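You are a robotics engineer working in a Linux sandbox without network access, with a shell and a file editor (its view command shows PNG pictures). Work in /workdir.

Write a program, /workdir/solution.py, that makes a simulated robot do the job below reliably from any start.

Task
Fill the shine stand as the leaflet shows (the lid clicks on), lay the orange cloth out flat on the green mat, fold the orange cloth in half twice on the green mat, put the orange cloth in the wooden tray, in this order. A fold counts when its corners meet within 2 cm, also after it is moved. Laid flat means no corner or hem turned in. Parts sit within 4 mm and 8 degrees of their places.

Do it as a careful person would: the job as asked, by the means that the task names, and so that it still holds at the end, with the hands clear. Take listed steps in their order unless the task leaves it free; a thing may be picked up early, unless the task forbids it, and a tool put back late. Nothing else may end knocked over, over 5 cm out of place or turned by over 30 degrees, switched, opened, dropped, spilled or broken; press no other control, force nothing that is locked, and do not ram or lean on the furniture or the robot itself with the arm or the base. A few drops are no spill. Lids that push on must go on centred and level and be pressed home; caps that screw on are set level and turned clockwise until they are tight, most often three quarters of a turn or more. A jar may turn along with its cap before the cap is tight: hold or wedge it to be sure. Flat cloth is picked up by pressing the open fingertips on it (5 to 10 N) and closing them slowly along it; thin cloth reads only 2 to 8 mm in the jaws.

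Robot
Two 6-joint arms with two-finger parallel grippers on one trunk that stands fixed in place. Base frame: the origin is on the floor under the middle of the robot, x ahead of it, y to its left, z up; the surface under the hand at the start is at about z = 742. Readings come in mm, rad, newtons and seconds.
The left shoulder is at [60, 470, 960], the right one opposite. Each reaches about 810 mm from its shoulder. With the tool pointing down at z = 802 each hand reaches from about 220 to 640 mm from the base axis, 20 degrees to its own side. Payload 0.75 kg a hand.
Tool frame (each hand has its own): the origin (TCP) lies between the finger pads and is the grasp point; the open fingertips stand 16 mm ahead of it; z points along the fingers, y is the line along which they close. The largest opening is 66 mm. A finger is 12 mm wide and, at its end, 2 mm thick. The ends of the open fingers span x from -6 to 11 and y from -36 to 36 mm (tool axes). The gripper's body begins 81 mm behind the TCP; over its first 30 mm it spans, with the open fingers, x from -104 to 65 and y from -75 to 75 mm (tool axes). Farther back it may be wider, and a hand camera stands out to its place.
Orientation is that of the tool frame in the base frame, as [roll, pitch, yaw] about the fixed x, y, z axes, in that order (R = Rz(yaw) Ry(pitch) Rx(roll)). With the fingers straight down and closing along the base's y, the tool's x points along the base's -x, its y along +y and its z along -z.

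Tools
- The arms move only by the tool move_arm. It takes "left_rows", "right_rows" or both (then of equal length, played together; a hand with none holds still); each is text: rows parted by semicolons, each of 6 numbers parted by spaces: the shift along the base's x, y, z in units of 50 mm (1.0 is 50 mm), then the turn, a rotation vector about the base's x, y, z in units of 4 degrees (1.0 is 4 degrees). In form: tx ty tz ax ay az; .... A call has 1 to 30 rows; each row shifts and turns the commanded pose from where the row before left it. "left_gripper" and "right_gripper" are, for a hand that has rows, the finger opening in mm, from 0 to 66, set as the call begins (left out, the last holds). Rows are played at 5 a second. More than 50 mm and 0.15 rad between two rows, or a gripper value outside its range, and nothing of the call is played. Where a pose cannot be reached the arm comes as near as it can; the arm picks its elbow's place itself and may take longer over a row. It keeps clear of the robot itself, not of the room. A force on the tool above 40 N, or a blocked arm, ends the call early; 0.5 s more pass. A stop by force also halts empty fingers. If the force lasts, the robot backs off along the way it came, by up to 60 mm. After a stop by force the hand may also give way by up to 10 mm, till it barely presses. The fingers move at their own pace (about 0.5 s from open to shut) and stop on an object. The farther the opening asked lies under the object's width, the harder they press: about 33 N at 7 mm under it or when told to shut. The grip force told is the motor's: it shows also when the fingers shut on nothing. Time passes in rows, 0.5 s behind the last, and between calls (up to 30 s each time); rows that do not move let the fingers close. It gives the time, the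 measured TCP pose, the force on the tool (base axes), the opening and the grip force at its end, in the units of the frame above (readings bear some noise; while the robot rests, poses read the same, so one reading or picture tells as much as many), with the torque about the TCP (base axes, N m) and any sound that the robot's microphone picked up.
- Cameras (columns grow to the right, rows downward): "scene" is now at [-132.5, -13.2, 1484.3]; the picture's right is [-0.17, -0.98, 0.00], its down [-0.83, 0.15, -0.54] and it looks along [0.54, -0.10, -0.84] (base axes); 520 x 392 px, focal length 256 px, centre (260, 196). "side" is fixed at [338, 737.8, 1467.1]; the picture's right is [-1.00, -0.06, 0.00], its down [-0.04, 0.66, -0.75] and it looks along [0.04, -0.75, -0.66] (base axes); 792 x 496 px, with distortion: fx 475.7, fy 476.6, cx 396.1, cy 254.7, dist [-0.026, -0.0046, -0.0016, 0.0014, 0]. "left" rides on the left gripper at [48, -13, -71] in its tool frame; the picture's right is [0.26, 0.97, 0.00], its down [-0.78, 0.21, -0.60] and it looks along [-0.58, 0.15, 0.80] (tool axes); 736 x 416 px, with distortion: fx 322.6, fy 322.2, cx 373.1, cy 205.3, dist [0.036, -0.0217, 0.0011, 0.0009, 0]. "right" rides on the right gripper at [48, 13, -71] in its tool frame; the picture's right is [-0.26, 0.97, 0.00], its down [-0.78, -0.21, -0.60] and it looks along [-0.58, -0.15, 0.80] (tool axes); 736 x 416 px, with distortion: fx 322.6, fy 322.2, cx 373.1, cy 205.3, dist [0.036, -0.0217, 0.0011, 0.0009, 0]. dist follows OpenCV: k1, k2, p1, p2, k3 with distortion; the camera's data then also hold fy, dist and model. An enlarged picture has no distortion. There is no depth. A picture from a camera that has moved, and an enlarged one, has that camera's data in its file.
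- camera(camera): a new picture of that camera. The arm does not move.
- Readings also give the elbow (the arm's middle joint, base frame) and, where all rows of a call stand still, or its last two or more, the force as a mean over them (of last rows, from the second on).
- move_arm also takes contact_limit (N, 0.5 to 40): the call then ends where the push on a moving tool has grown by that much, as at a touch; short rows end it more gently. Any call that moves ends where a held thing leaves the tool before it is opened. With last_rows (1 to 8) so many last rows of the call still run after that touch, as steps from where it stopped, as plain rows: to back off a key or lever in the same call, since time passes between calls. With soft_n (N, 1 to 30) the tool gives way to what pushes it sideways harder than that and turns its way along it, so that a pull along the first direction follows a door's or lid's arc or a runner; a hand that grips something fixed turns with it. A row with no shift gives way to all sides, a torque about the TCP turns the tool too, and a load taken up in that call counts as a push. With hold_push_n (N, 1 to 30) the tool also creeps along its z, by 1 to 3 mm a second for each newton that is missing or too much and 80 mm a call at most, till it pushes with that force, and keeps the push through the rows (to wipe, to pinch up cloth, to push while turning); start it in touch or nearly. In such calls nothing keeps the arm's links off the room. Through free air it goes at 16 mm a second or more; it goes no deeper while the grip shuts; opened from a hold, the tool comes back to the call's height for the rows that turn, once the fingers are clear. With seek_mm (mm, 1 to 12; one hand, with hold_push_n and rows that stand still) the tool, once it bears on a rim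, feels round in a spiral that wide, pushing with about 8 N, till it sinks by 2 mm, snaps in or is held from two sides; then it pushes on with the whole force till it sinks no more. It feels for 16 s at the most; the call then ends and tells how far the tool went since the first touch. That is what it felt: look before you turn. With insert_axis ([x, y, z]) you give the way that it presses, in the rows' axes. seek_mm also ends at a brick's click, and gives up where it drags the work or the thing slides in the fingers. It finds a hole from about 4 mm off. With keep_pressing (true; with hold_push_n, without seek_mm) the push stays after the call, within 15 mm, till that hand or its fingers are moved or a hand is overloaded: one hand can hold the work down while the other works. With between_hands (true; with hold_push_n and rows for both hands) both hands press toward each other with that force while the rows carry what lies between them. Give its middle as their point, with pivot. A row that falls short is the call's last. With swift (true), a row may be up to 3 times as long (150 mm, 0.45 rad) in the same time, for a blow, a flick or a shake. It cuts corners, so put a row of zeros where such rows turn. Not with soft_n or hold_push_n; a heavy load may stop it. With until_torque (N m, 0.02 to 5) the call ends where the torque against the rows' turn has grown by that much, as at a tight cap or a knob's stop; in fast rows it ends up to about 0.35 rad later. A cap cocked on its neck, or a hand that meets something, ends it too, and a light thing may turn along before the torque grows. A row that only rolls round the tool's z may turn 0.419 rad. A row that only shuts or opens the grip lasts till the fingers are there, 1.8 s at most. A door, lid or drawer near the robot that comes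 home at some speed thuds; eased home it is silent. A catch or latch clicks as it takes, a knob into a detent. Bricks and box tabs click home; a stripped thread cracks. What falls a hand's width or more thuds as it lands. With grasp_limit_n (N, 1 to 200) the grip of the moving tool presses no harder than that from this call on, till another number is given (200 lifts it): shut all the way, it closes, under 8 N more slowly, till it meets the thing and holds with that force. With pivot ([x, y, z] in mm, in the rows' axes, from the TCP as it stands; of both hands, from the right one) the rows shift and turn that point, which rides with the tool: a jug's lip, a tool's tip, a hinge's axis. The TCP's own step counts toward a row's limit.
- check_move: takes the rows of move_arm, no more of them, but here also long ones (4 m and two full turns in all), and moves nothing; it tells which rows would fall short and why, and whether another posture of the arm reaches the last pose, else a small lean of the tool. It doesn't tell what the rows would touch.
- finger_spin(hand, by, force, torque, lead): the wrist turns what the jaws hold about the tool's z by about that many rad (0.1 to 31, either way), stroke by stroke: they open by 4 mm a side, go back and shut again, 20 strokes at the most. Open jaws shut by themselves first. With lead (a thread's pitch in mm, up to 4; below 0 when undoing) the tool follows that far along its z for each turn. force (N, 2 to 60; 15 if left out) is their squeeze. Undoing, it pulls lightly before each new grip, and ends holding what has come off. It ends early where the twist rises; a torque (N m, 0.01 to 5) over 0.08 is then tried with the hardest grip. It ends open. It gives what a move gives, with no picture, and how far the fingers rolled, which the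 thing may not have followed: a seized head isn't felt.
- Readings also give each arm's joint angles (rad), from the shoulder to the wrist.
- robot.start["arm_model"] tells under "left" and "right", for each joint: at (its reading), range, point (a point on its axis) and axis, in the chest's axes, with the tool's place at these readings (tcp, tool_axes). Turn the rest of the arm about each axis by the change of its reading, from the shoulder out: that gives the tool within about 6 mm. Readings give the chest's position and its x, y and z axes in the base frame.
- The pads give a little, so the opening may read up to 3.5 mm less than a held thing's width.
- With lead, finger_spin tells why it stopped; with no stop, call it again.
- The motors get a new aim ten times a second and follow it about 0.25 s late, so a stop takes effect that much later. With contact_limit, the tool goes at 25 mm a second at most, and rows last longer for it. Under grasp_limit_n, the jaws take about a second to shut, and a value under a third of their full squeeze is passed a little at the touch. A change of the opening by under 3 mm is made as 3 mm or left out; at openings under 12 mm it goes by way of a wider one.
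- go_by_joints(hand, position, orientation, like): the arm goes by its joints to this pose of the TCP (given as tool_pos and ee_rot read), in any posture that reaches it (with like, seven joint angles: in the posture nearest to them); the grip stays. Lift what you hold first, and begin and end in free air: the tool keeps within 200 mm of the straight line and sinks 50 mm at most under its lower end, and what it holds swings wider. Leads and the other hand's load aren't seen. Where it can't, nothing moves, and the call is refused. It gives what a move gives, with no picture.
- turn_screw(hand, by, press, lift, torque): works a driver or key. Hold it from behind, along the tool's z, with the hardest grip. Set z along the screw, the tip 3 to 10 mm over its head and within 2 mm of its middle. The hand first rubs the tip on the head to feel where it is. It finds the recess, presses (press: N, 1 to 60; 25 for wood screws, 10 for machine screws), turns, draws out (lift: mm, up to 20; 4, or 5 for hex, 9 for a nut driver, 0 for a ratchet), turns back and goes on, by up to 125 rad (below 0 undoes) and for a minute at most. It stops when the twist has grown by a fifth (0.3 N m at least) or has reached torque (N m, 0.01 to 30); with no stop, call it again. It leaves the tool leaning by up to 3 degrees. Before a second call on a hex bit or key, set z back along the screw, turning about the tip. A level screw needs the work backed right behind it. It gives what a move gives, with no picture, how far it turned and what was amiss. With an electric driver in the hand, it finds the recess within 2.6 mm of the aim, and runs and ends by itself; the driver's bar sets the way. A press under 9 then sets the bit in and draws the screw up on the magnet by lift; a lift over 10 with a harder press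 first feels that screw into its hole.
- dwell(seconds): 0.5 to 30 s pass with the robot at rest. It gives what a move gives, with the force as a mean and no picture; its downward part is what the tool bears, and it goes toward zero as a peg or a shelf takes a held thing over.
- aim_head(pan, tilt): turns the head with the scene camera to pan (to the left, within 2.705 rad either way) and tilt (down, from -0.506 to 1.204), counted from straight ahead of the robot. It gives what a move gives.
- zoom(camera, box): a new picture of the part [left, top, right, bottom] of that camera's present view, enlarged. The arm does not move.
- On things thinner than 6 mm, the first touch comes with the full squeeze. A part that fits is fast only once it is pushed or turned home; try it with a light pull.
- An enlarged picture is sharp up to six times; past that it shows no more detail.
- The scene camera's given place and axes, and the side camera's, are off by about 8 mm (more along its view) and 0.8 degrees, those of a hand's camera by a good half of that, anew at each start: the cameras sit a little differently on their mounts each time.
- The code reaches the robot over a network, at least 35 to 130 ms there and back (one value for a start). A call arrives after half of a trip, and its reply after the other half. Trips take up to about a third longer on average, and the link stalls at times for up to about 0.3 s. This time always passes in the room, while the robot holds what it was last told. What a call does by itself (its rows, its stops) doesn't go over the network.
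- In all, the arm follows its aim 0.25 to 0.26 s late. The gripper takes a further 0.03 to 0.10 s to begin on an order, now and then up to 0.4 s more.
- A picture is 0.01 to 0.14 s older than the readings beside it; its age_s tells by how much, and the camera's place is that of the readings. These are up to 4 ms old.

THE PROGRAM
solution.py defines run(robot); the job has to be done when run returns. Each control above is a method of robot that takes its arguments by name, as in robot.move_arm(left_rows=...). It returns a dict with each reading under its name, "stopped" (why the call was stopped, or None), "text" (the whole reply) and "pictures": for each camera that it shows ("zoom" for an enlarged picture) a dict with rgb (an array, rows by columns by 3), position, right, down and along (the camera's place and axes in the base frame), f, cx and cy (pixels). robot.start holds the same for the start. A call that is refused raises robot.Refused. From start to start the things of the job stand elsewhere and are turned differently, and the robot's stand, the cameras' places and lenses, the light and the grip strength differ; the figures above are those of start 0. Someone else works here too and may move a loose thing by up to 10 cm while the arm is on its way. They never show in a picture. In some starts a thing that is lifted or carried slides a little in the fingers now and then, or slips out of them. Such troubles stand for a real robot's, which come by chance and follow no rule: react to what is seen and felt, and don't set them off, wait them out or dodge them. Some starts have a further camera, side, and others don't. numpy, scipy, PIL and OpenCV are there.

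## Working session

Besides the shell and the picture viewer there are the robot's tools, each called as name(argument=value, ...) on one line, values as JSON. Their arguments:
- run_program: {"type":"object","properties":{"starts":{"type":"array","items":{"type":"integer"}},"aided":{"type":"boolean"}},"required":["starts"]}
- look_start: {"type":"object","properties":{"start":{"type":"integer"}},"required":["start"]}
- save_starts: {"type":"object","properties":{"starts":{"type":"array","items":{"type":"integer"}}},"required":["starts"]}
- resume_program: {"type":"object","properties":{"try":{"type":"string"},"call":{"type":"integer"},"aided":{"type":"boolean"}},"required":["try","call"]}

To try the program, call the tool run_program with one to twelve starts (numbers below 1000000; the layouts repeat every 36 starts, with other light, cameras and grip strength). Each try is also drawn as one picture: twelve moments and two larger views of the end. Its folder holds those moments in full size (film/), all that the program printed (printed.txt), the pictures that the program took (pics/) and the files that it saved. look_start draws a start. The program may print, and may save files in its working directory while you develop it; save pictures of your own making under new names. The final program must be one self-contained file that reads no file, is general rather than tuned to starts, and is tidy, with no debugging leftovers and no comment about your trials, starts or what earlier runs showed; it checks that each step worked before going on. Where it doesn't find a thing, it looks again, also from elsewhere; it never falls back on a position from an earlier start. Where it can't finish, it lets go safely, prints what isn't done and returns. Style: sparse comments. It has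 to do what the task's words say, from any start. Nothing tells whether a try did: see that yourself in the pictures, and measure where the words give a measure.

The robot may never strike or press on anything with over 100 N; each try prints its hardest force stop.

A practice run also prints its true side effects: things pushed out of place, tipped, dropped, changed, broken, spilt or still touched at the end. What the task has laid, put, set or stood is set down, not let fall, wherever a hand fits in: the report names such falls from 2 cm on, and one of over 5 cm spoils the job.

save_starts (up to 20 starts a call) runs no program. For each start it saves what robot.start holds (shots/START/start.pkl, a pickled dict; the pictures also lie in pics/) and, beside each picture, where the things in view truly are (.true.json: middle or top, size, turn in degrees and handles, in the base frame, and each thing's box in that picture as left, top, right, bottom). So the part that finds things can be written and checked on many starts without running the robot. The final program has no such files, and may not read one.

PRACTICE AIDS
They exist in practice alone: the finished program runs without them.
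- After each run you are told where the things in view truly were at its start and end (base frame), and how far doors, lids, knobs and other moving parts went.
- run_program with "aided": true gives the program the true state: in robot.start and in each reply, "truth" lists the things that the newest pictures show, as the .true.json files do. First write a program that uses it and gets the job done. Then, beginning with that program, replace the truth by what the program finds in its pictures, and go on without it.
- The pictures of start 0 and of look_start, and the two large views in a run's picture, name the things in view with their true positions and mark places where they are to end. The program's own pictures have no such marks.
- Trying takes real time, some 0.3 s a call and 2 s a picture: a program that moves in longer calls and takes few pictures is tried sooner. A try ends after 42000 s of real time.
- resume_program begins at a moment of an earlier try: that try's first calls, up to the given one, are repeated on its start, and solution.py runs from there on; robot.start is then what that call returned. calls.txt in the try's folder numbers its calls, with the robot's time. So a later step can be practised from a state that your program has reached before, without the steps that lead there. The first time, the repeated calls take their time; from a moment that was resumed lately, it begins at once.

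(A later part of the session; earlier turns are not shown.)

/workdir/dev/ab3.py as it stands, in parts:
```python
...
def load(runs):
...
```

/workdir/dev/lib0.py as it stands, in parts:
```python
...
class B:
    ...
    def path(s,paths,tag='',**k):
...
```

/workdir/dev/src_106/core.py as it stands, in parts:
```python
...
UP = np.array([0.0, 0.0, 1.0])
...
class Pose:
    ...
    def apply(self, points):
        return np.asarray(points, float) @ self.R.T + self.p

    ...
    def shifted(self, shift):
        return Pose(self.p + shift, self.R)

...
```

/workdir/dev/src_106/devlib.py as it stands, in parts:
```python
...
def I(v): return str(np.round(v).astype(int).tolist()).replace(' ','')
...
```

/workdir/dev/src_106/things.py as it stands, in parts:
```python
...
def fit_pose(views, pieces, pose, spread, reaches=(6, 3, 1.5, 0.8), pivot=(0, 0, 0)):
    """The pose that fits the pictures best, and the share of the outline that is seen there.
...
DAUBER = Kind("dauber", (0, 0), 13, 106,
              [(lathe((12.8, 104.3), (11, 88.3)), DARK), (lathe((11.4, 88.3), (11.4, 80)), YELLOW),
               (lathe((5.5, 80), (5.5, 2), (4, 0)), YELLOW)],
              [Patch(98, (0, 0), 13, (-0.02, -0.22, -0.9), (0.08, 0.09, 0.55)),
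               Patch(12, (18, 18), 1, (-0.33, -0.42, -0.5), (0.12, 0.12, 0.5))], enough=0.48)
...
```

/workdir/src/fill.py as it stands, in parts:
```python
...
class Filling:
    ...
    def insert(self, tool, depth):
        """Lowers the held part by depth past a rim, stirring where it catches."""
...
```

```bash
cd /workdir && cat > tmp/bushfit.py <<'EOF'
import sys,glob,pickle; sys.path.insert(0,'src')
from fill import *
for f in sorted(glob.glob('runs/%s_*/k*bush.pkl'%sys.argv[1])):
    views,seat,pose0=pickle.load(open(f,'rb')); print(f)
    for name,pieces in (('head',DAUBER.pieces[:1]),('head+collar',DAUBER.pieces[:2])):
        fits=[fit_pose(views,pieces,seat.shifted(r*UP),[0,0,5,.1,.1,0],(14,9,6,3,1.5),(30-r)*UP) for r in (0,10,20)]
        print('  ',name,[ '%.2f'%s for p,s in fits],*[I(p.apply([0,0,53])-seat.apply([0,0,53]))+' t%.0f'%np.degrees(np.arccos(p.R[2,2])) for p,s in fits])
EOF
python3 tmp/bushfit.py 108; cat src/cloth.py
```

```text
runs/108_start0/k03 bush.pkl
   head ['0.98', '0.98', '0.98'] [0,0,-1] t1 [0,0,-1] t1 [0,0,-1] t1
   head+collar ['0.76', '0.76', '0.77'] [0,0,-1] t1 [0,0,-1] t1 [0,0,-1] t1
runs/108_start1/k03 bush.pkl
   head ['0.96', '0.96', '0.97'] [1,-1,0] t3 [1,-1,0] t3 [1,-2,0] t3
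   head+collar ['0.75', '0.75', '0.76'] [1,-1,0] t3 [1,-1,0] t3 [1,-2,0] t3
runs/108_start2/k03 bush.pkl
   head ['0.98', '0.99', '0.99'] [2,1,0] t5 [2,1,-1] t4 [2,2,-1] t4
   head+collar ['0.77', '0.78', '0.78'] [2,1,-1] t5 [2,1,-1] t4 [2,2,-1] t4
runs/108_start3/k03 bush.pkl
   head ['0.97', '0.98', '0.97'] [0,2,0] t4 [0,2,0] t4 [0,2,0] t3
   head+collar ['0.76', '0.77', '0.77'] [0,2,0] t4 [0,2,0] t4 [0,2,0] t3
runs/108_start3/k05 bush.pkl
   head ['0.97', '0.97', '0.97'] [0,2,0] t4 [0,2,0] t4 [0,2,0] t3
   head+collar ['0.78', '0.76', '0.77'] [0,2,0] t4 [0,2,0] t4 [0,2,0] t3
runs/108_start4/k03 bush.pkl
   head ['0.99', '0.99', '0.99'] [1,1,0] t3 [1,1,0] t3 [1,1,0] t2
   head+collar ['0.75', '0.74', '0.74'] [1,1,0] t3 [1,1,0] t3 [1,1,0] t2
runs/108_start5/k03 bush.pkl
   head ['0.85', '0.85', '0.85'] [1,0,0] t3 [2,0,0] t3 [2,0,0] t3
   head+collar ['0.64', '0.64', '0.64'] [1,0,0] t3 [2,0,0] t3 [2,0,0] t3
runs/108_start837/k03 bush.pkl
   head ['1.00', '1.00', '1.00'] [0,0,0] t0 [0,0,0] t0 [0,0,0] t0
   head+collar ['0.80', '0.80', '0.80'] [0,0,0] t0 [0,0,0] t0 [0,0,0] t0
from devlib import *
from calib import *
from clothvis import *
from things import *
from pair import *

# ---------------------------------------------------------------- handling the cloth

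BITE, INSET = 36.0, 16.0  # how much cloth a pinch takes up, and how far from a corner it is made
HALF_FOLDED = np.array([148, 88, 0])  # half the sides of the cloth when it is folded once
HOLDING, TWO_LAYERS = 0.8, 2.05  # least jaw readings with cloth between the fingers
SCOOP = 42.0  # the least slope at which the hand clears the mat
SKEW = 20.0  # degrees by which the left hand points past a fold, to keep its body off the stand
END_INSET = 32.0  # how far from the cloth's end the left hand takes the first fold
P = {}  # DEV


class Mishap(Trouble):
    """Something that a new attempt may put right."""


class Miss(Mishap):
    """A mishap that leaves the cloth's folds as they were."""


def hem_frame(a, b):
    """The frame between two points, with a on its +y side."""
    return Pose(at_height((a + b) / 2, MAT_Z), rot_z(heading(a - b) - np.pi / 2))


def touching(arm, tip, yaw):
    axes = arm.easy_tool(tip + FINGERTIP[2] * UP, yaw).R
    return Pose(tip - axes @ FINGERTIP + 6 * abs(axes[2, 0]) * UP, axes)


def scooping(frame, spot, roll=0.0, opening=0.0, slope=SCOOP, yaw=0.0):
    """The hand pointing along the frame's y and down, with its lower fingertip at spot."""
    roll, slope, yaw = np.radians([roll, slope, yaw])
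    axes = frame.R @ rot_z(yaw) @ rot([-np.pi / 2 - slope, 0, 0]) @ rot_z(np.pi + roll)
    return Pose(frame.apply(spot) - axes @ (FINGERTIP - [0, np.sign(axes[2, 1]) * opening / 2, 0]), axes)


class Hem:
    """An edge of the cloth between the two hands; the x of its frames points into the cloth."""

    def __init__(self, rig, span):
        self.rig, self.span = rig, span
        self.loose = 0.0  # how much more than usual of the cloth hangs past the fingers

    def at(self, frame, x, z, roll=0.0, wider=0.0):
        half = (self.span + wider) / 2
        return hands_at(self.rig.arms, frame, [[x, half, z], [x, -half, z]], np.radians(roll))

    def go(self, *stations, **options):
        go(self.rig, *stations, **options)

    def carry(self, frame, *places, **options):
        carry(self.rig, *(self.at(frame, *place) for place in places), **options)

    def release(self, frame):
        self.carry(frame, (28, 16.5, 35), step=8)
        self.go(self.at(frame, 28, 16.5, 35), grip=44)
        self.go({arm: arm.aim.shifted(-35 * arm.aim.R[:, 2]) for arm in self.rig.arms}, step=12)
        self.leave(frame, 40)

    def leave(self, frame, x):
        self.go(self.at(frame, x, 70), self.at(frame, x, 150, wider=40), step=25)
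        self.rig.park()


def go(rig, *stations, **options):
    for arm, pose in (place for station in stations for place in station.items()):
        if clearance(pose, rig.obstacles, hand_points(40)) < -3:
            raise Mishap("something is in the way of the %s hand" % arm.side)
        if not arm.reaches(pose, 1):
            raise Mishap("the %s hand does not reach that far" % arm.side)
    if not rig.move({arm: [station[arm] for station in stations] for arm in stations[0]}, **options):
        raise Mishap("a move was cut short")


def carry(rig, *stations, **options):
    go(rig, *stations, **options)
    if min(arm.opening for arm in stations[0]) < HOLDING:
        raise Mishap("the cloth slipped out of the fingers")


def raised(station, height):
    return {arm: arm.eased(pose.shifted(height * UP), 9) for arm, pose in station.items()}


def drag(rig, stations, force):
    """Draws the pressing fingertips along and takes them clear; how far the cloth got is for the eyes to tell."""
    with suppress(Mishap):
        go(rig, *stations, push=-force * UP, rest=1)
    end = {arm: arm.aim for arm in stations[0]}
    go(rig, raised(end, 20), raised(end, 120), step=20)
    rig.park()


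def let_go(rig):
    """Lowers any cloth that is held, opens the hands and takes them clear."""
    holding = [arm for arm in rig.arms if HOLDING < arm.opening < 13]
    if holding:
        room = min(arm.aim.apply(hand_points(40))[:, 2].min() for arm in holding) - MAT_Z
        rig.move({arm: [arm.eased(arm.aim.shifted(min(26 - room, 0) * UP))] for arm in holding}, step=15)
        rig.move({arm: [arm.aim] for arm in holding}, grip=40)
    for arm in rig.arms:
        if arm.aim.p[2] < MAT_Z + 160:
            back = arm.aim.shifted(-40 * arm.aim.R[:, 2])
            rig.move({arm: [arm.eased(back), arm.eased(back.shifted(100 * UP))]}, step=15)
    rig.park()


class Folding:
    def __init__(self, rig, mat):
        self.rig, self.mat = rig, mat
        self.left, self.right = rig.arms
        # Where the cloth lies for its second fold: within reach of both hands.
        self.crosswise = Pose([max(524, mat.p[0] - 60), mat.p[1] + 10 + 0.15 * (mat.p[0] - 495), MAT_Z])
        self.tray = None
        self.round, self.leeway = 0, 0.0  # the leeway is for small flaws that outlast turning the cloth over
        self.overhang = 0.0  # of the first fold's upper right corner, which hides the lower one

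    def see(self, point=None, radius=330, height=2):
        return see_cloth(self.rig, self.mat, point, radius, height)

    def press(self, shape, station, force):
        """Sets the fingertips on the cloth, unless it has been moved."""
        rig = self.rig
        go(rig, raised(station, 16))
        rig.settle(raised(station, 14), 1.5, 3)
        if shape and not shape.still_in(rig.head_view(shape.centre, 260), self.mat):
            raise Miss("the cloth was moved")
        go(rig, station, step=5, free=False)
        go(rig, station, rows=2, push=-force * UP)

    def pinch(self, shape, station):
        self.press(shape, station, 7)
        go(self.rig, station, rows=2, push=-7 * UP, grip=0, grasp_limit_n=200)
        st(self.rig, 'shut', *station)  # DEV
        try:
            carry(self.rig, raised(station, 33), step=15)
        except Mishap:
            raise Miss("the pinch missed")
        finally: st(self.rig, 'lift', *station)  # DEV

    def scoop(self, arm, fold, slope, depth, back=0):
        """Slips a finger under the pinned cloth's fold and grips its faces; the fold's y points into the cloth."""
        rig = self.rig

        def at(x, y, z):
            return {arm: scooping(fold, [x, y, z], 180 * (arm is self.left), 26, slope, SKEW * (arm is self.left))}

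        go(rig, at(0, -10, 12), grip=26)
        rig.settle(at(0, -10, 9), 1.5, 2)
        go(rig, at(0, -7, 1.5), rows=2, free=False)
        self.dev(arm.side[0] + '0', fold, arm)  # DEV
        # Moving to and fro, the finger slides under the fold instead of pushing it along.
        strokes = [*zip((12, -12) * 4 + (0,), np.linspace(-4, depth, 9)), (0, depth), (0, depth - back)]
        go(rig, *(at(x, y, 1.5 + max(y, 0) / 20) for x, y in strokes), step=12, rest=1, free=False)
        self.dev(arm.side[0] + '1', fold, arm); snap(rig, 'h' + arm.side[0], fold.p, 90)  # DEV
        go(rig, {arm: arm.aim}, rows=2, grip=0, grasp_limit_n=200, free=False)
        self.dev(arm.side[0] + '2', fold, arm); snap(rig, 'g' + arm.side[0], fold.p, 90); st(rig, 'shut', arm)  # DEV
        if arm.opening < HOLDING:
            raise Miss("the fold was not caught")

    def attempt(self, step, shape):
        for _ in range(3):
            try:
                return step(shape)
            except Miss as miss:
                print("Trying again:", miss)
                log('SAY', step.__name__, miss)  # DEV
                let_go(self.rig)
                shape = self.see()
        return step(shape)

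    def take_corners(self, shape):
        """Pinches the two corners of the nearest short hem."""
        corners = [corner for corner in shape.corners if corner.angle < 2.2 and corner.bluntness < 8]
        pairs = [(a, b) for a in corners for b in corners if 230 < (b.index - a.index) % len(shape.edge) < 335
                 and norm(a.p - b.p) > 170 and unit(a.p - b.p)[1] > 0.35]
        if not pairs:
            raise Miss("no two corners of the cloth are in sight")
        pair = min(pairs, key=lambda pair: pair[0].p[0] + pair[1].p[0] - pair[0].p[1] + pair[1].p[1])
        grips = {}
        for arm, corner, side in zip(self.rig.arms, pair, (1, -1)):
            frame = Pose(corner.p, rot_z(corner.inward + side * np.pi / 4))
            twist = wrap(frame.yaw) + side * np.pi / 2 - arm.outward(corner.p)
            grips[arm] = max((hand_at(arm, frame @ Pose([BITE / 2 - 2, -side * INSET, 0], rot_z(turn)), 1.5 * UP, side)
                              for turn in np.clip(twist + np.arange(5) * 0.15, -2.9, 2.9) - twist),
                             key=lambda grip: min(clearance(grip, self.rig.obstacles, hand_points(40)), 12))
        go(self.rig, raised(grips, 110), grip=BITE + 4)
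        self.pinch(shape, grips)
        return hem_frame(pair[0].p, pair[1].p), Hem(self.rig, CLOTH_WIDTH - 2 * INSET - 4)

    def over_hem(self, shape, x, opening):
        """Brings the hands over the near corners, x from the hem; returns the hem's frame and the hem."""
        left, right = (corner.p for corner in shape.extremes()[:2])
        frame, hem = hem_frame(left, right), Hem(self.rig, norm(left - right) - 2 * INSET)
        hem.go(hem.at(frame, x, 150, wider=60), hem.at(frame, x, 70, wider=10), grip=opening)
        return frame, hem

    def take_hem(self, shape):
        """Pinches two corners; of a cloth that has been folded the upper ones, with all fingers on that layer."""
        if not (self.round and shape.is_doubled()):
            return self.take_corners(shape)
        if np.diff(shape.box()[1]) < 0:
            shape = self.turn_back(shape)
        frame, hem = self.over_hem(shape, 29, BITE + 4)
        frame, hem.span = frame @ Pose([0, -4, 0]), hem.span - 8
        self.pinch(shape, hem.at(frame, 29, 3))
        if max(arm.opening for arm in self.rig.arms) > 3.1:
            raise Miss("both layers came up")
        hem.loose = 12.0
        return frame, hem

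    def spread(self, shape):
        """Lifts the cloth by two corners and lays it down from the far end."""
        mat = self.mat
        _, hem = self.take_hem(shape)
        # The farther the mat is from the left shoulder, the more the cloth is turned and shifted toward that.
        shoulder = self.left.shoulder + self.left.calibration[12:]
        remote, utmost = np.clip((norm((mat.p - shoulder)[:2]) - [720, 800]) / [70, 15], 0, 1)
        frame = mat @ Pose([max(-217 + 17 * remote - 4 * utmost, 250 - mat.p[0]), -8, 0], rot_z(0.13 * remote))
        start = frame @ Pose([0, 12 - 8 * remote + 12 * utmost, 0])
        aside = start.local(shoulder) - [0, hem.span / 2, 0]
        far = min(425 - 10 * remote, mat.p[0] + 205 - frame.p[0], aside[0] + np.sqrt(790 ** 2 - aside[1] ** 2))
        outermost = Pose([far, hem.span / 2, 0])
        start = start @ outermost.turned(0.07 * utmost) @ outermost.inverse()
        log('far', far)  # DEV
        hem.carry(start, (170, 200), (230, 350), (far, 346), step=30, rest=7)
        hem.go(hem.at(start, far, 329), hem.at(start, min(far - 60, 340), 282), hem.at(frame, 100, 70), step=25)
        hem.carry(frame, (62 + hem.loose, 40, 35), step=18)
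        hem.release(frame @ Pose([10 + hem.loose, 0, 0]))
        return self.see()

    def smooth(self, shape):
        """Stretches the creases out of the near corners by opening the fingers on them."""
        frame, hem = self.over_hem(shape, 21, 31)
        self.press(shape, hem.at(frame, 21, 1.5), 6)
        hem.go(hem.at(frame, 18, 1.5), rows=2, push=-6 * UP, grip=42)
        hem.leave(frame, 18)
        return self.see()

    def flatten(self, shape):
        for _ in range(2):
            if shape.area > 0.92 * CLOTH_WIDTH * CLOTH_LENGTH:
                shape = self.smooth(shape)
                if shape.is_flat(self.leeway):
                    return shape
        raise Mishap("the cloth does not lie flat")

    def lay_free_hem(self, frame, hem):
        """Lifts the cloth and lays its hanging half down in front; returns where that hem lies."""
        hem.span -= 5
        hem.carry(frame, (110, 170), (130, 300), (120, 352), step=30)
        place = Pose([max(360, self.mat.p[0] - 140), min(-60, self.mat.p[1] + 40), MAT_Z], self.mat.R)
        hang, half = CLOTH_LENGTH - BITE, CLOTH_LENGTH / 2
        hem.carry(place, (-85, hang + 40), step=30, rest=5)
        # The hanging hem is brushed along the mat, so that it cannot tuck under.
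        hem.carry(place, (-85, hang + 24), (33, hang - 25), (half + 8, hang - half + 12), step=25, rest=2)
        return place

    def turn_over(self, shape):
        """Opens the cloth out so that its other hem comes to lie in front."""
        frame, hem = self.take_hem(shape)
        place = self.lay_free_hem(Pose(frame.p, self.mat.R), hem)
        hem.carry(place, (130, 90), (92, 22), step=18)
        hem.go(hem.at(place, 92, 22), grip=44)
        hem.leave(place, 92)
        return self.see()

    def fold_once(self, shape):
        """Lifts the near hem, lays the far one down in front, and brings the near one back onto it."""
        if not shape.is_flat(self.leeway):
            shape = self.flatten(shape)
        frame, hem = self.over_hem(shape, BITE / 2 - 2, BITE + 4)
        self.pinch(shape, hem.at(frame, BITE / 2 - 2, 1.5))
        if min(arm.opening for arm in self.rig.arms) < TWO_LAYERS - 0.1:
            raise Miss("only the very hem was caught")
        place = self.lay_free_hem(frame, hem)
        laid = self.see(place.p, 200)
        ends = [laid.corner_toward(place, (-1, side)).p for side in (1, -1)]
< truncated lines 309-337 >
...d(on(0), 120), grip=0)
        self.press(shape, on(0), 6)
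        drag(rig, [on(part) for part in np.linspace(0, 1, 25)[1:]], 6)
        turned = self.see(goal.p, 230, 3)
        box, sides = turned.box()
        if sides.argmax() != np.abs(goal.R[:, 0]).argmax() or abs(box.yaw) > 0.25:
            raise Mishap("the cloth did not turn")
        return turned

    def turn(self, shape):
        """Turns the folded cloth till its hems lie to the right."""
        left, right = (corner.p for corner in shape.extremes()[:2])
        return self.swing(shape, Pose(left, rot_z(heading(right - left))) @ Pose(HALF_FOLDED), self.crosswise)

    def turn_back(self, shape):
        goal = Pose([self.mat.p[0] - 70, min(-60, self.mat.p[1] + 50), MAT_Z], rot_z(-np.pi / 2))
        return self.swing(shape, shape.box()[0], goal)

    def dev(self, name, frame, arm=None):  # DEV
        arm = arm or self.right; view = hand_view(self.rig, arm); cv2.imwrite('v_%s.png' % name, view.rgb[..., ::-1]); keep(name, view, frame, true_corners(self), arm.pose)  # DEV
        log('TR', name, I(frame.local(true_corners(self))), 'tip', I(frame.local(arm.pose.apply(FINGERTIP))), 'lag', I(arm.aim.twist_to(arm.pose)[:3]), 'F', I(arm.force), [round(a.opening, 1) for a in self.rig.arms])  # DEV

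    def pinching(self, frame, spot, tilt, roll=0.0):
        skew, roll, tilt = np.radians([SKEW, roll, tilt])
        return hand_at(self.left, frame @ Pose(spot, rot_z(skew)), np.zeros(3), 0, roll, tilt)

    def take_end(self, shape):
        """Lifts the near end by its fold, slips a finger under it and follows the edge to the corners."""
        rig, left, right = self.rig, self.left, self.right
        spine, near, far, _ = (corner.p for corner in shape.extremes())
        laid = Pose(near, rot_z(heading(far - near)))
        x = laid.local(spine)[0] + END_INSET
        fold = Pose(shape.edge_at(laid, x), laid.R @ rot_z(np.pi))
        span = laid.local(fold.p)[1] - 19
        pin = {right: scooping(laid, [x, span - 40, 3], slope=44)}
        if not rig.jump_near(right, scooping(laid, [x, 60, 90], slope=38), True):
            raise Miss("the wrist did not turn")
        go(rig, {left: self.pinching(laid, [x, span, 120], 25), **raised(pin, 50)}, grip={left: 26, right: 0})
        self.press(shape, pin, 8)
        self.scoop(left, fold, np.interp(norm((fold.p - left.shoulder)[:2]), [660, 700], [56, 50]), 21, 9)
        span += 7
        carry(rig, {left: self.pinching(laid, [x, span - 16, 24], 40)}, step=8)
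        self.dev('t0', laid)  # DEV
        go(rig, raised(pin, 15), {right: scooping(laid, [x, 55, 33], slope=44)}, step=12)
        top = laid.apply([x, span - 12, 52])
        carry(rig, {left: self.pinching(laid, laid.local(top), 42, 6)}, step=5)
        corner = Pose(self.see(near + [0, 50, 0], 130).corner_toward(laid, (-1, -1)).p, laid.R)
        x, y, _ = corner.local(top)
        snap(rig, 'up', near + [0, 50, 0], 130); log('TR up', I(corner.local(true_corners(self))), 'span', round(y), I(laid.local(corner.p)))  # DEV
        return (corner, y + 24, *self.trace(corner, x, y + 24))

    def trace(self, corner, held_x, span):
        """Follows the lifted edge to its corners and grips them; returns how far they stand out of the grip."""
        rig, left, right = self.rig, self.left, self.right
        x, y = 0.7 * (held_x - END_INSET), span - 44

        def tracing(x, y, z, yaw=-66, slope=38, roll=50):
            return scooping(corner, [x, y, z], roll, 66, slope, yaw)

        go(rig, {right: tracing(-14, 10, 40, -45, 34, 5)}, {right: tracing(x - 20, y - 16, 22)}, grip=66, step=15)
        rig.settle({right: tracing(x - 16, y, 8)}, 2, 2)
        go(rig, {right: tracing(x + 32, y - 6, 8)}, step=8)
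        self.dev('t1', corner); snap(rig, 'in', corner.p + [0, 70, 0], 130)  # DEV
        last = (28, 29, 6)
        go(rig, {left: self.pinching(corner, [held_x, span - 14, 44], 30, -5),
                 right: tracing(38, 34, 7, -55, 36, 0)}, step=5)
        self.dev('t2', corner)  # DEV
        go(rig, {left: self.pinching(corner, [held_x, span - 10, 34], 24, -12),
                 right: tracing(*last, 0, 40, 0)}, rows=12)
        self.dev('t3', corner)  # DEV
        go(rig, {right: scooping(corner, last, 0, 34, 40)}, rows=2, grip=0, grasp_limit_n=200)
        if right.opening < HOLDING:
            raise Miss("the corners were not caught")
        held = self.see(corner.p, 110, 21)
        ray = held.view.pose.p - at_height(held.corner_toward(corner, (-1, -1)).p, MAT_Z + 21)
        eye, ray = right.pose.local(held.view.pose.p), ray @ right.pose.R
        aside, _, deep = (eye - ray * eye[1] / ray[1] - FINGERTIP) * [1, 1, -1]
        true = (right.pose.local(true_corners(self))[[0, 3]] - FINGERTIP) * [1, 1, -1]  # DEV
        log('TR held', I([aside, deep]), I(true), round(right.opening, 1)); note(self, 'held', held, corner)  # DEV
        if right.opening < TWO_LAYERS or aside + deep > 75 or deep < 4:
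            raise Mishap("the corners did not come up together")
        return min(aside, 5 + 0.72 * aside), min(deep, 38)

    def fold_again(self, shape):
        """Turns the near half over onto the far one, like a page."""
        rig, left, right = self.rig, self.left, self.right
        if norm(shape.centre - self.crosswise.p) > 30:
            shape = self.swing(shape, shape.box()[0], self.crosswise)
        corner, span, aside, deep = self.take_end(shape)

        def both(frame, x, z, roll, spine=None):
            edge = rot_y(np.radians(roll))[:, 0]
            ahead = np.clip(frame.local(spine.p)[0] - 26, -30, 35) if spine else 0
            spot = 9 * edge + [x + ahead, span - deep - 10 * edge[0] ** 2, z]
            # The left wrist cannot roll as far as the right one.
            slope = np.interp(roll, [0, 30, 55, 90, 126, 144, 162, 172], [62, 41, 28, 20, 37, 53, 65, 70])
            angles = 180 - min(roll, 45 + roll / 2), 0, slope, 180 + SKEW * (roll == 0)
            return {left: left.unwound(left.eased(scooping(frame, spot, *angles), 13)),
                    right: scooping(frame, [x, 0, z], roll, 0, SCOOP - 31 * edge[2] ** 2)}

        # The right wrist can roll right over only once it is bent forward again.
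        lifted = both(corner @ Pose([0, 24, 0]), 20, 50, 0)
        lifted[right] = lifted[right].shifted(10 * corner.R[:, 1])
        carry(rig, {**lifted, right: right.straightened(lifted[right], -0.2)}, rows=12, free=False)
        if not rig.jump(right, right.straightened(lifted[right], 0.2)):
            raise Mishap("the wrist did not turn")
        snap(rig, 'sw1', corner.p + [0, 70, 0], 130); st(rig, 'sw1'); log('TR sw1', I(corner.local(true_corners(self))))  # DEV
        carry(rig, lifted, rows=12, free=False)
        start = Pose([max(self.mat.p[0] - 260, 264), corner.p[1] + 20, MAT_Z], corner.R)
        carry(rig, both(start, 55, 80, 30), both(start, 0, 105, 55), step=12, rest=1)
        laid = self.see(start.apply([170, 60, 0]), 170, 3)
        goal, spine = (Pose(far_corner(laid.edge, corner, side), corner.R) for side in (-1, 1))
        note(self, 'apex', laid, goal); g0, s0 = goal, spine  # DEV
        offset, radius = Pose([-15 - 0.4 * aside, 18.5 + 0.3 * deep + 0.6 * self.overhang, 0]), 150 - aside
        arc = [(-radius * (1 + 0.96 * np.cos(angle)), 0.88 * radius * np.sin(angle) + 8, np.degrees(angle))
               for angle in np.linspace(0.4, 0.9, 6) * np.pi]
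        carry(rig, *(both(goal @ offset, *point, spine) for point in arc), step=15, rest=2)
        # The lower half is drawn along a little.
        goal = corner_under_hand(rig, right, self.mat, goal @ Pose([-19, -6, 0]))
        spine = corner_under_hand(rig, left, self.mat, spine @ Pose([4, -4, 0]))
        log('TR drift', I(g0.local(goal.p)[:2]), I(g0.local([s0.p, spine.p])[:, :2])); snap(rig, 'lowh', goal.apply([-60, 70, 0]), 150); log('TR low', I(goal.local(true_corners(self)))); self.place = goal  # DEV
        place = goal @ offset
        carry(rig, both(place, -3, 20, 172, spine), step=8)
        go(rig, {left: left.aim}, grip=22)
        way_out = -24 * left.aim.R[:, 2], [-20, 14, 110]
        go(rig, *({left: left.unwound(left.aim.shifted(shift))} for shift in way_out), step=12)
        rig.park(left)
        rig.settle({right: scooping(place, [0, 0, 14], 175)}, 1.0, 3)
        self.dev('set', goal)  # DEV
        go(rig, {right: scooping(place, [0, 0, 14], 175, 14)}, grip=14)
        go(rig, {right: scooping(place, [0, -deep - 16, 16], 175, 14)}, step=6)
        self.dev('out', goal)  # DEV
        go(rig, {right: right.aim.shifted(110 * UP)})
        rig.park()
        shape = self.see(goal.apply([-75, 85, 0]), 170, 6)
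        log('is_folded2', I(shape.box()[1]), round(shape.area / shape.box()[1].prod(), 2), int(shape.creases(25)), int(shape.creases(35)), I(goal.local(shape.extremes()[2].p)))  # DEV
        if not shape.is_folded_twice():
            note(self, 'bad2', shape, self.mat)  # DEV
            raise Trouble("the corners of the second fold do not meet")
        return shape

    def pat(self, shape):
        """Presses the four corners down onto each other."""
        frame = Pose(shape.extremes()[2].p, shape.box()[0].R @ rot_z(0.75 * np.pi))
        station = {self.right: hand_at(self.right, frame, [30, 0, 5], -1)}
        go(self.rig, raised(station, 110), raised(station, 26), grip=34)
        self.press(shape, station, 8)
        go(self.rig, raised(station, 20), raised(station, 110), step=15)
        self.rig.park()
        return self.see(shape.centre, 170, 6)

    def fold(self):
        """Lays the cloth flat and folds it twice, starting afresh where a step goes wrong."""
        steps = [self.spread, self.flatten, self.fold_once, self.turn, self.fold_again, self.pat]
        step = None
        for round_ in range(5):
            if round_ < P.get('round', 0): continue  # DEV
            self.round, self.leeway = round_, 6.0 * (round_ >= 2)
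            try:
                shape = self.see()
                if step in steps[-2:] and shape.is_folded_twice():
                    return
                # Turned over twice, the cloth has had each hem hanging free, and lies on the same face again.
                for step in [self.turn_over] * 2 * (round_ in (2, 4)) + steps:
                    if P.get('fail') == step.__name__: P['fail'] = None; raise Mishap('forced')  # DEV
                    shape = self.attempt(step, shape)
                    report(self, step.__name__, shape)  # DEV
                return
            except Mishap as mishap:
                print("Laying the cloth out again:", mishap)
                log('SAY', step.__name__, mishap)  # DEV
                let_go(self.rig)
        raise Trouble("the cloth could not be folded neatly")

    def find_tray(self):
        """Where the tray stands now; its frame is turned least from the base's axes."""
        middle = self.mat.apply([0, -350, 0])
        for view, radius in zip(outlooks(self.rig, middle, 260), (260, 420, 420)):
            fits = [TRAY.refine([view], self.tray)] if self.tray else []
            pose, support = max(fits + [TRAY.search(view, middle, (radius, radius))], key=lambda fit: fit[1])
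            log('tray', round(support, 2), pose and self.mat.local(pose.p))  # DEV
            if support > TRAY.enough:
                self.tray = pose
                return Pose(at_height(pose.p, MAT_Z), rot_z(wrap(pose.yaw, np.pi / 2)))
        raise Mishap("the wooden tray was not found")

    def slide(self, shape, start, goal):
        """Slides the folded cloth from pose to pose under the open fingers."""
        rig, right = self.rig, self.right

        def on(part):
            return {right: hand_at(right, start.moved(part * start.twist_to(goal)), [-10, 0, 5], -1)}

        go(rig, raised(on(0), 120), grip=60)
        self.press(shape, on(0), 7)
        drag(rig, [on(part) for part in np.linspace(0, 1, 21)[1:]], 7)

    def face_tray(self, shape):
        """Turns the folded cloth till its last fold faces the tray."""
        tray = self.find_tray()
        x = np.clip(tray.p[0], 410, max(460, self.mat.p[0] - 90))
        goal = Pose([x, min(-45, self.mat.p[1] + 120), MAT_Z], self.mat.R @ rot_z(np.pi / 2))
        box, sides = shape.box()
        self.slide(shape, box.turned(np.pi / 2 * (sides[0] > sides[1])), goal)
        turned = self.see(goal.p, 170, 6)
        box, sides = turned.box()
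        if sides[0] < sides[1] or not -0.55 < box.yaw < 0.35:
            raise Miss("the cloth did not turn")
        return turned

    def stow(self, shape):
        """Pins the folded cloth, slips a finger under its last fold, and draws it into the tray by that."""
        rig, left, right = self.rig, self.left, self.right
        tray, box = self.find_tray(), shape.box()[0]
        spine = Pose(shape.edge_at(box.turned(np.pi), 0), box.R)

        def at(frame, y, z, slope, opening=0.0):
            return {right: scooping(frame, [0, y, z], 0, opening, slope)}

        pin = {left: touching(left, spine.apply([0, 64, 6]), left.outward(spine.p) + 1.2)}
        go(rig, {**raised(pin, 110), **at(spine, -30, 110, 50, 26)}, grip={left: 0, right: 26})
        self.press(shape, pin, 8)
        self.scoop(right, spine, 38, 19)
        go(rig, raised(pin, 20), raised(pin, 120), step=20)
        rig.park(left)
        carry(rig, at(spine, 10, 30, 45), at(tray, 160, 50, 55), step=12)
        tray = self.find_tray()
        carry(rig, at(tray, 80, 50, 60), at(tray, 0, 36, 68), step=12)
        snap(rig, 'h2', tray.apply([0, 80, 0]), 150); log('TR tow', spread(true_corners(self), 2), I(tray.local(true_corners(self))))  # DEV
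        carry(rig, at(tray, -42, 20, 74), at(tray, -50, 9, 75), step=8)
        go(rig, at(tray, -62, 9, 75, 22), grip=22)
        go(rig, at(tray, -74, 32, 82, 22), at(tray, -60, 130, 90), step=15)
        rig.park()
        return tray

    def put_away(self):
        for _ in range(3):
            try:
                shape = self.attempt(self.face_tray, self.see(None, 280, 6))
                report(self, 'face', shape)  # DEV
                tray = self.attempt(self.stow, shape)
            except Mishap as mishap:
                print("Trying again:", mishap)
                log('SAY stow', mishap)  # DEV
                let_go(self.rig)
                continue
            for _ in range(3):
                stowed = see_cloth_in_tray(self.rig, tray, shape)
                if stowed is None or box_distance(tray.local(stowed.centre), TRAY.half, 0) > -45:
                    break
                report(self, 'stow', stowed); log('in tray', round(box_distance(tray.local(stowed.edge), TRAY.half, 0).max()), I(stowed.box()[1]))  # DEV
                if box_distance(tray.local(stowed.edge), TRAY.half, 0).max() < -2:
                    return
                self.slide(None, *(Pose(p + 6 * UP, tray.R @ rot_z(np.pi / 2)) for p in (stowed.centre, tray.p)))
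        raise Trouble("the cloth does not lie in the tray")
```

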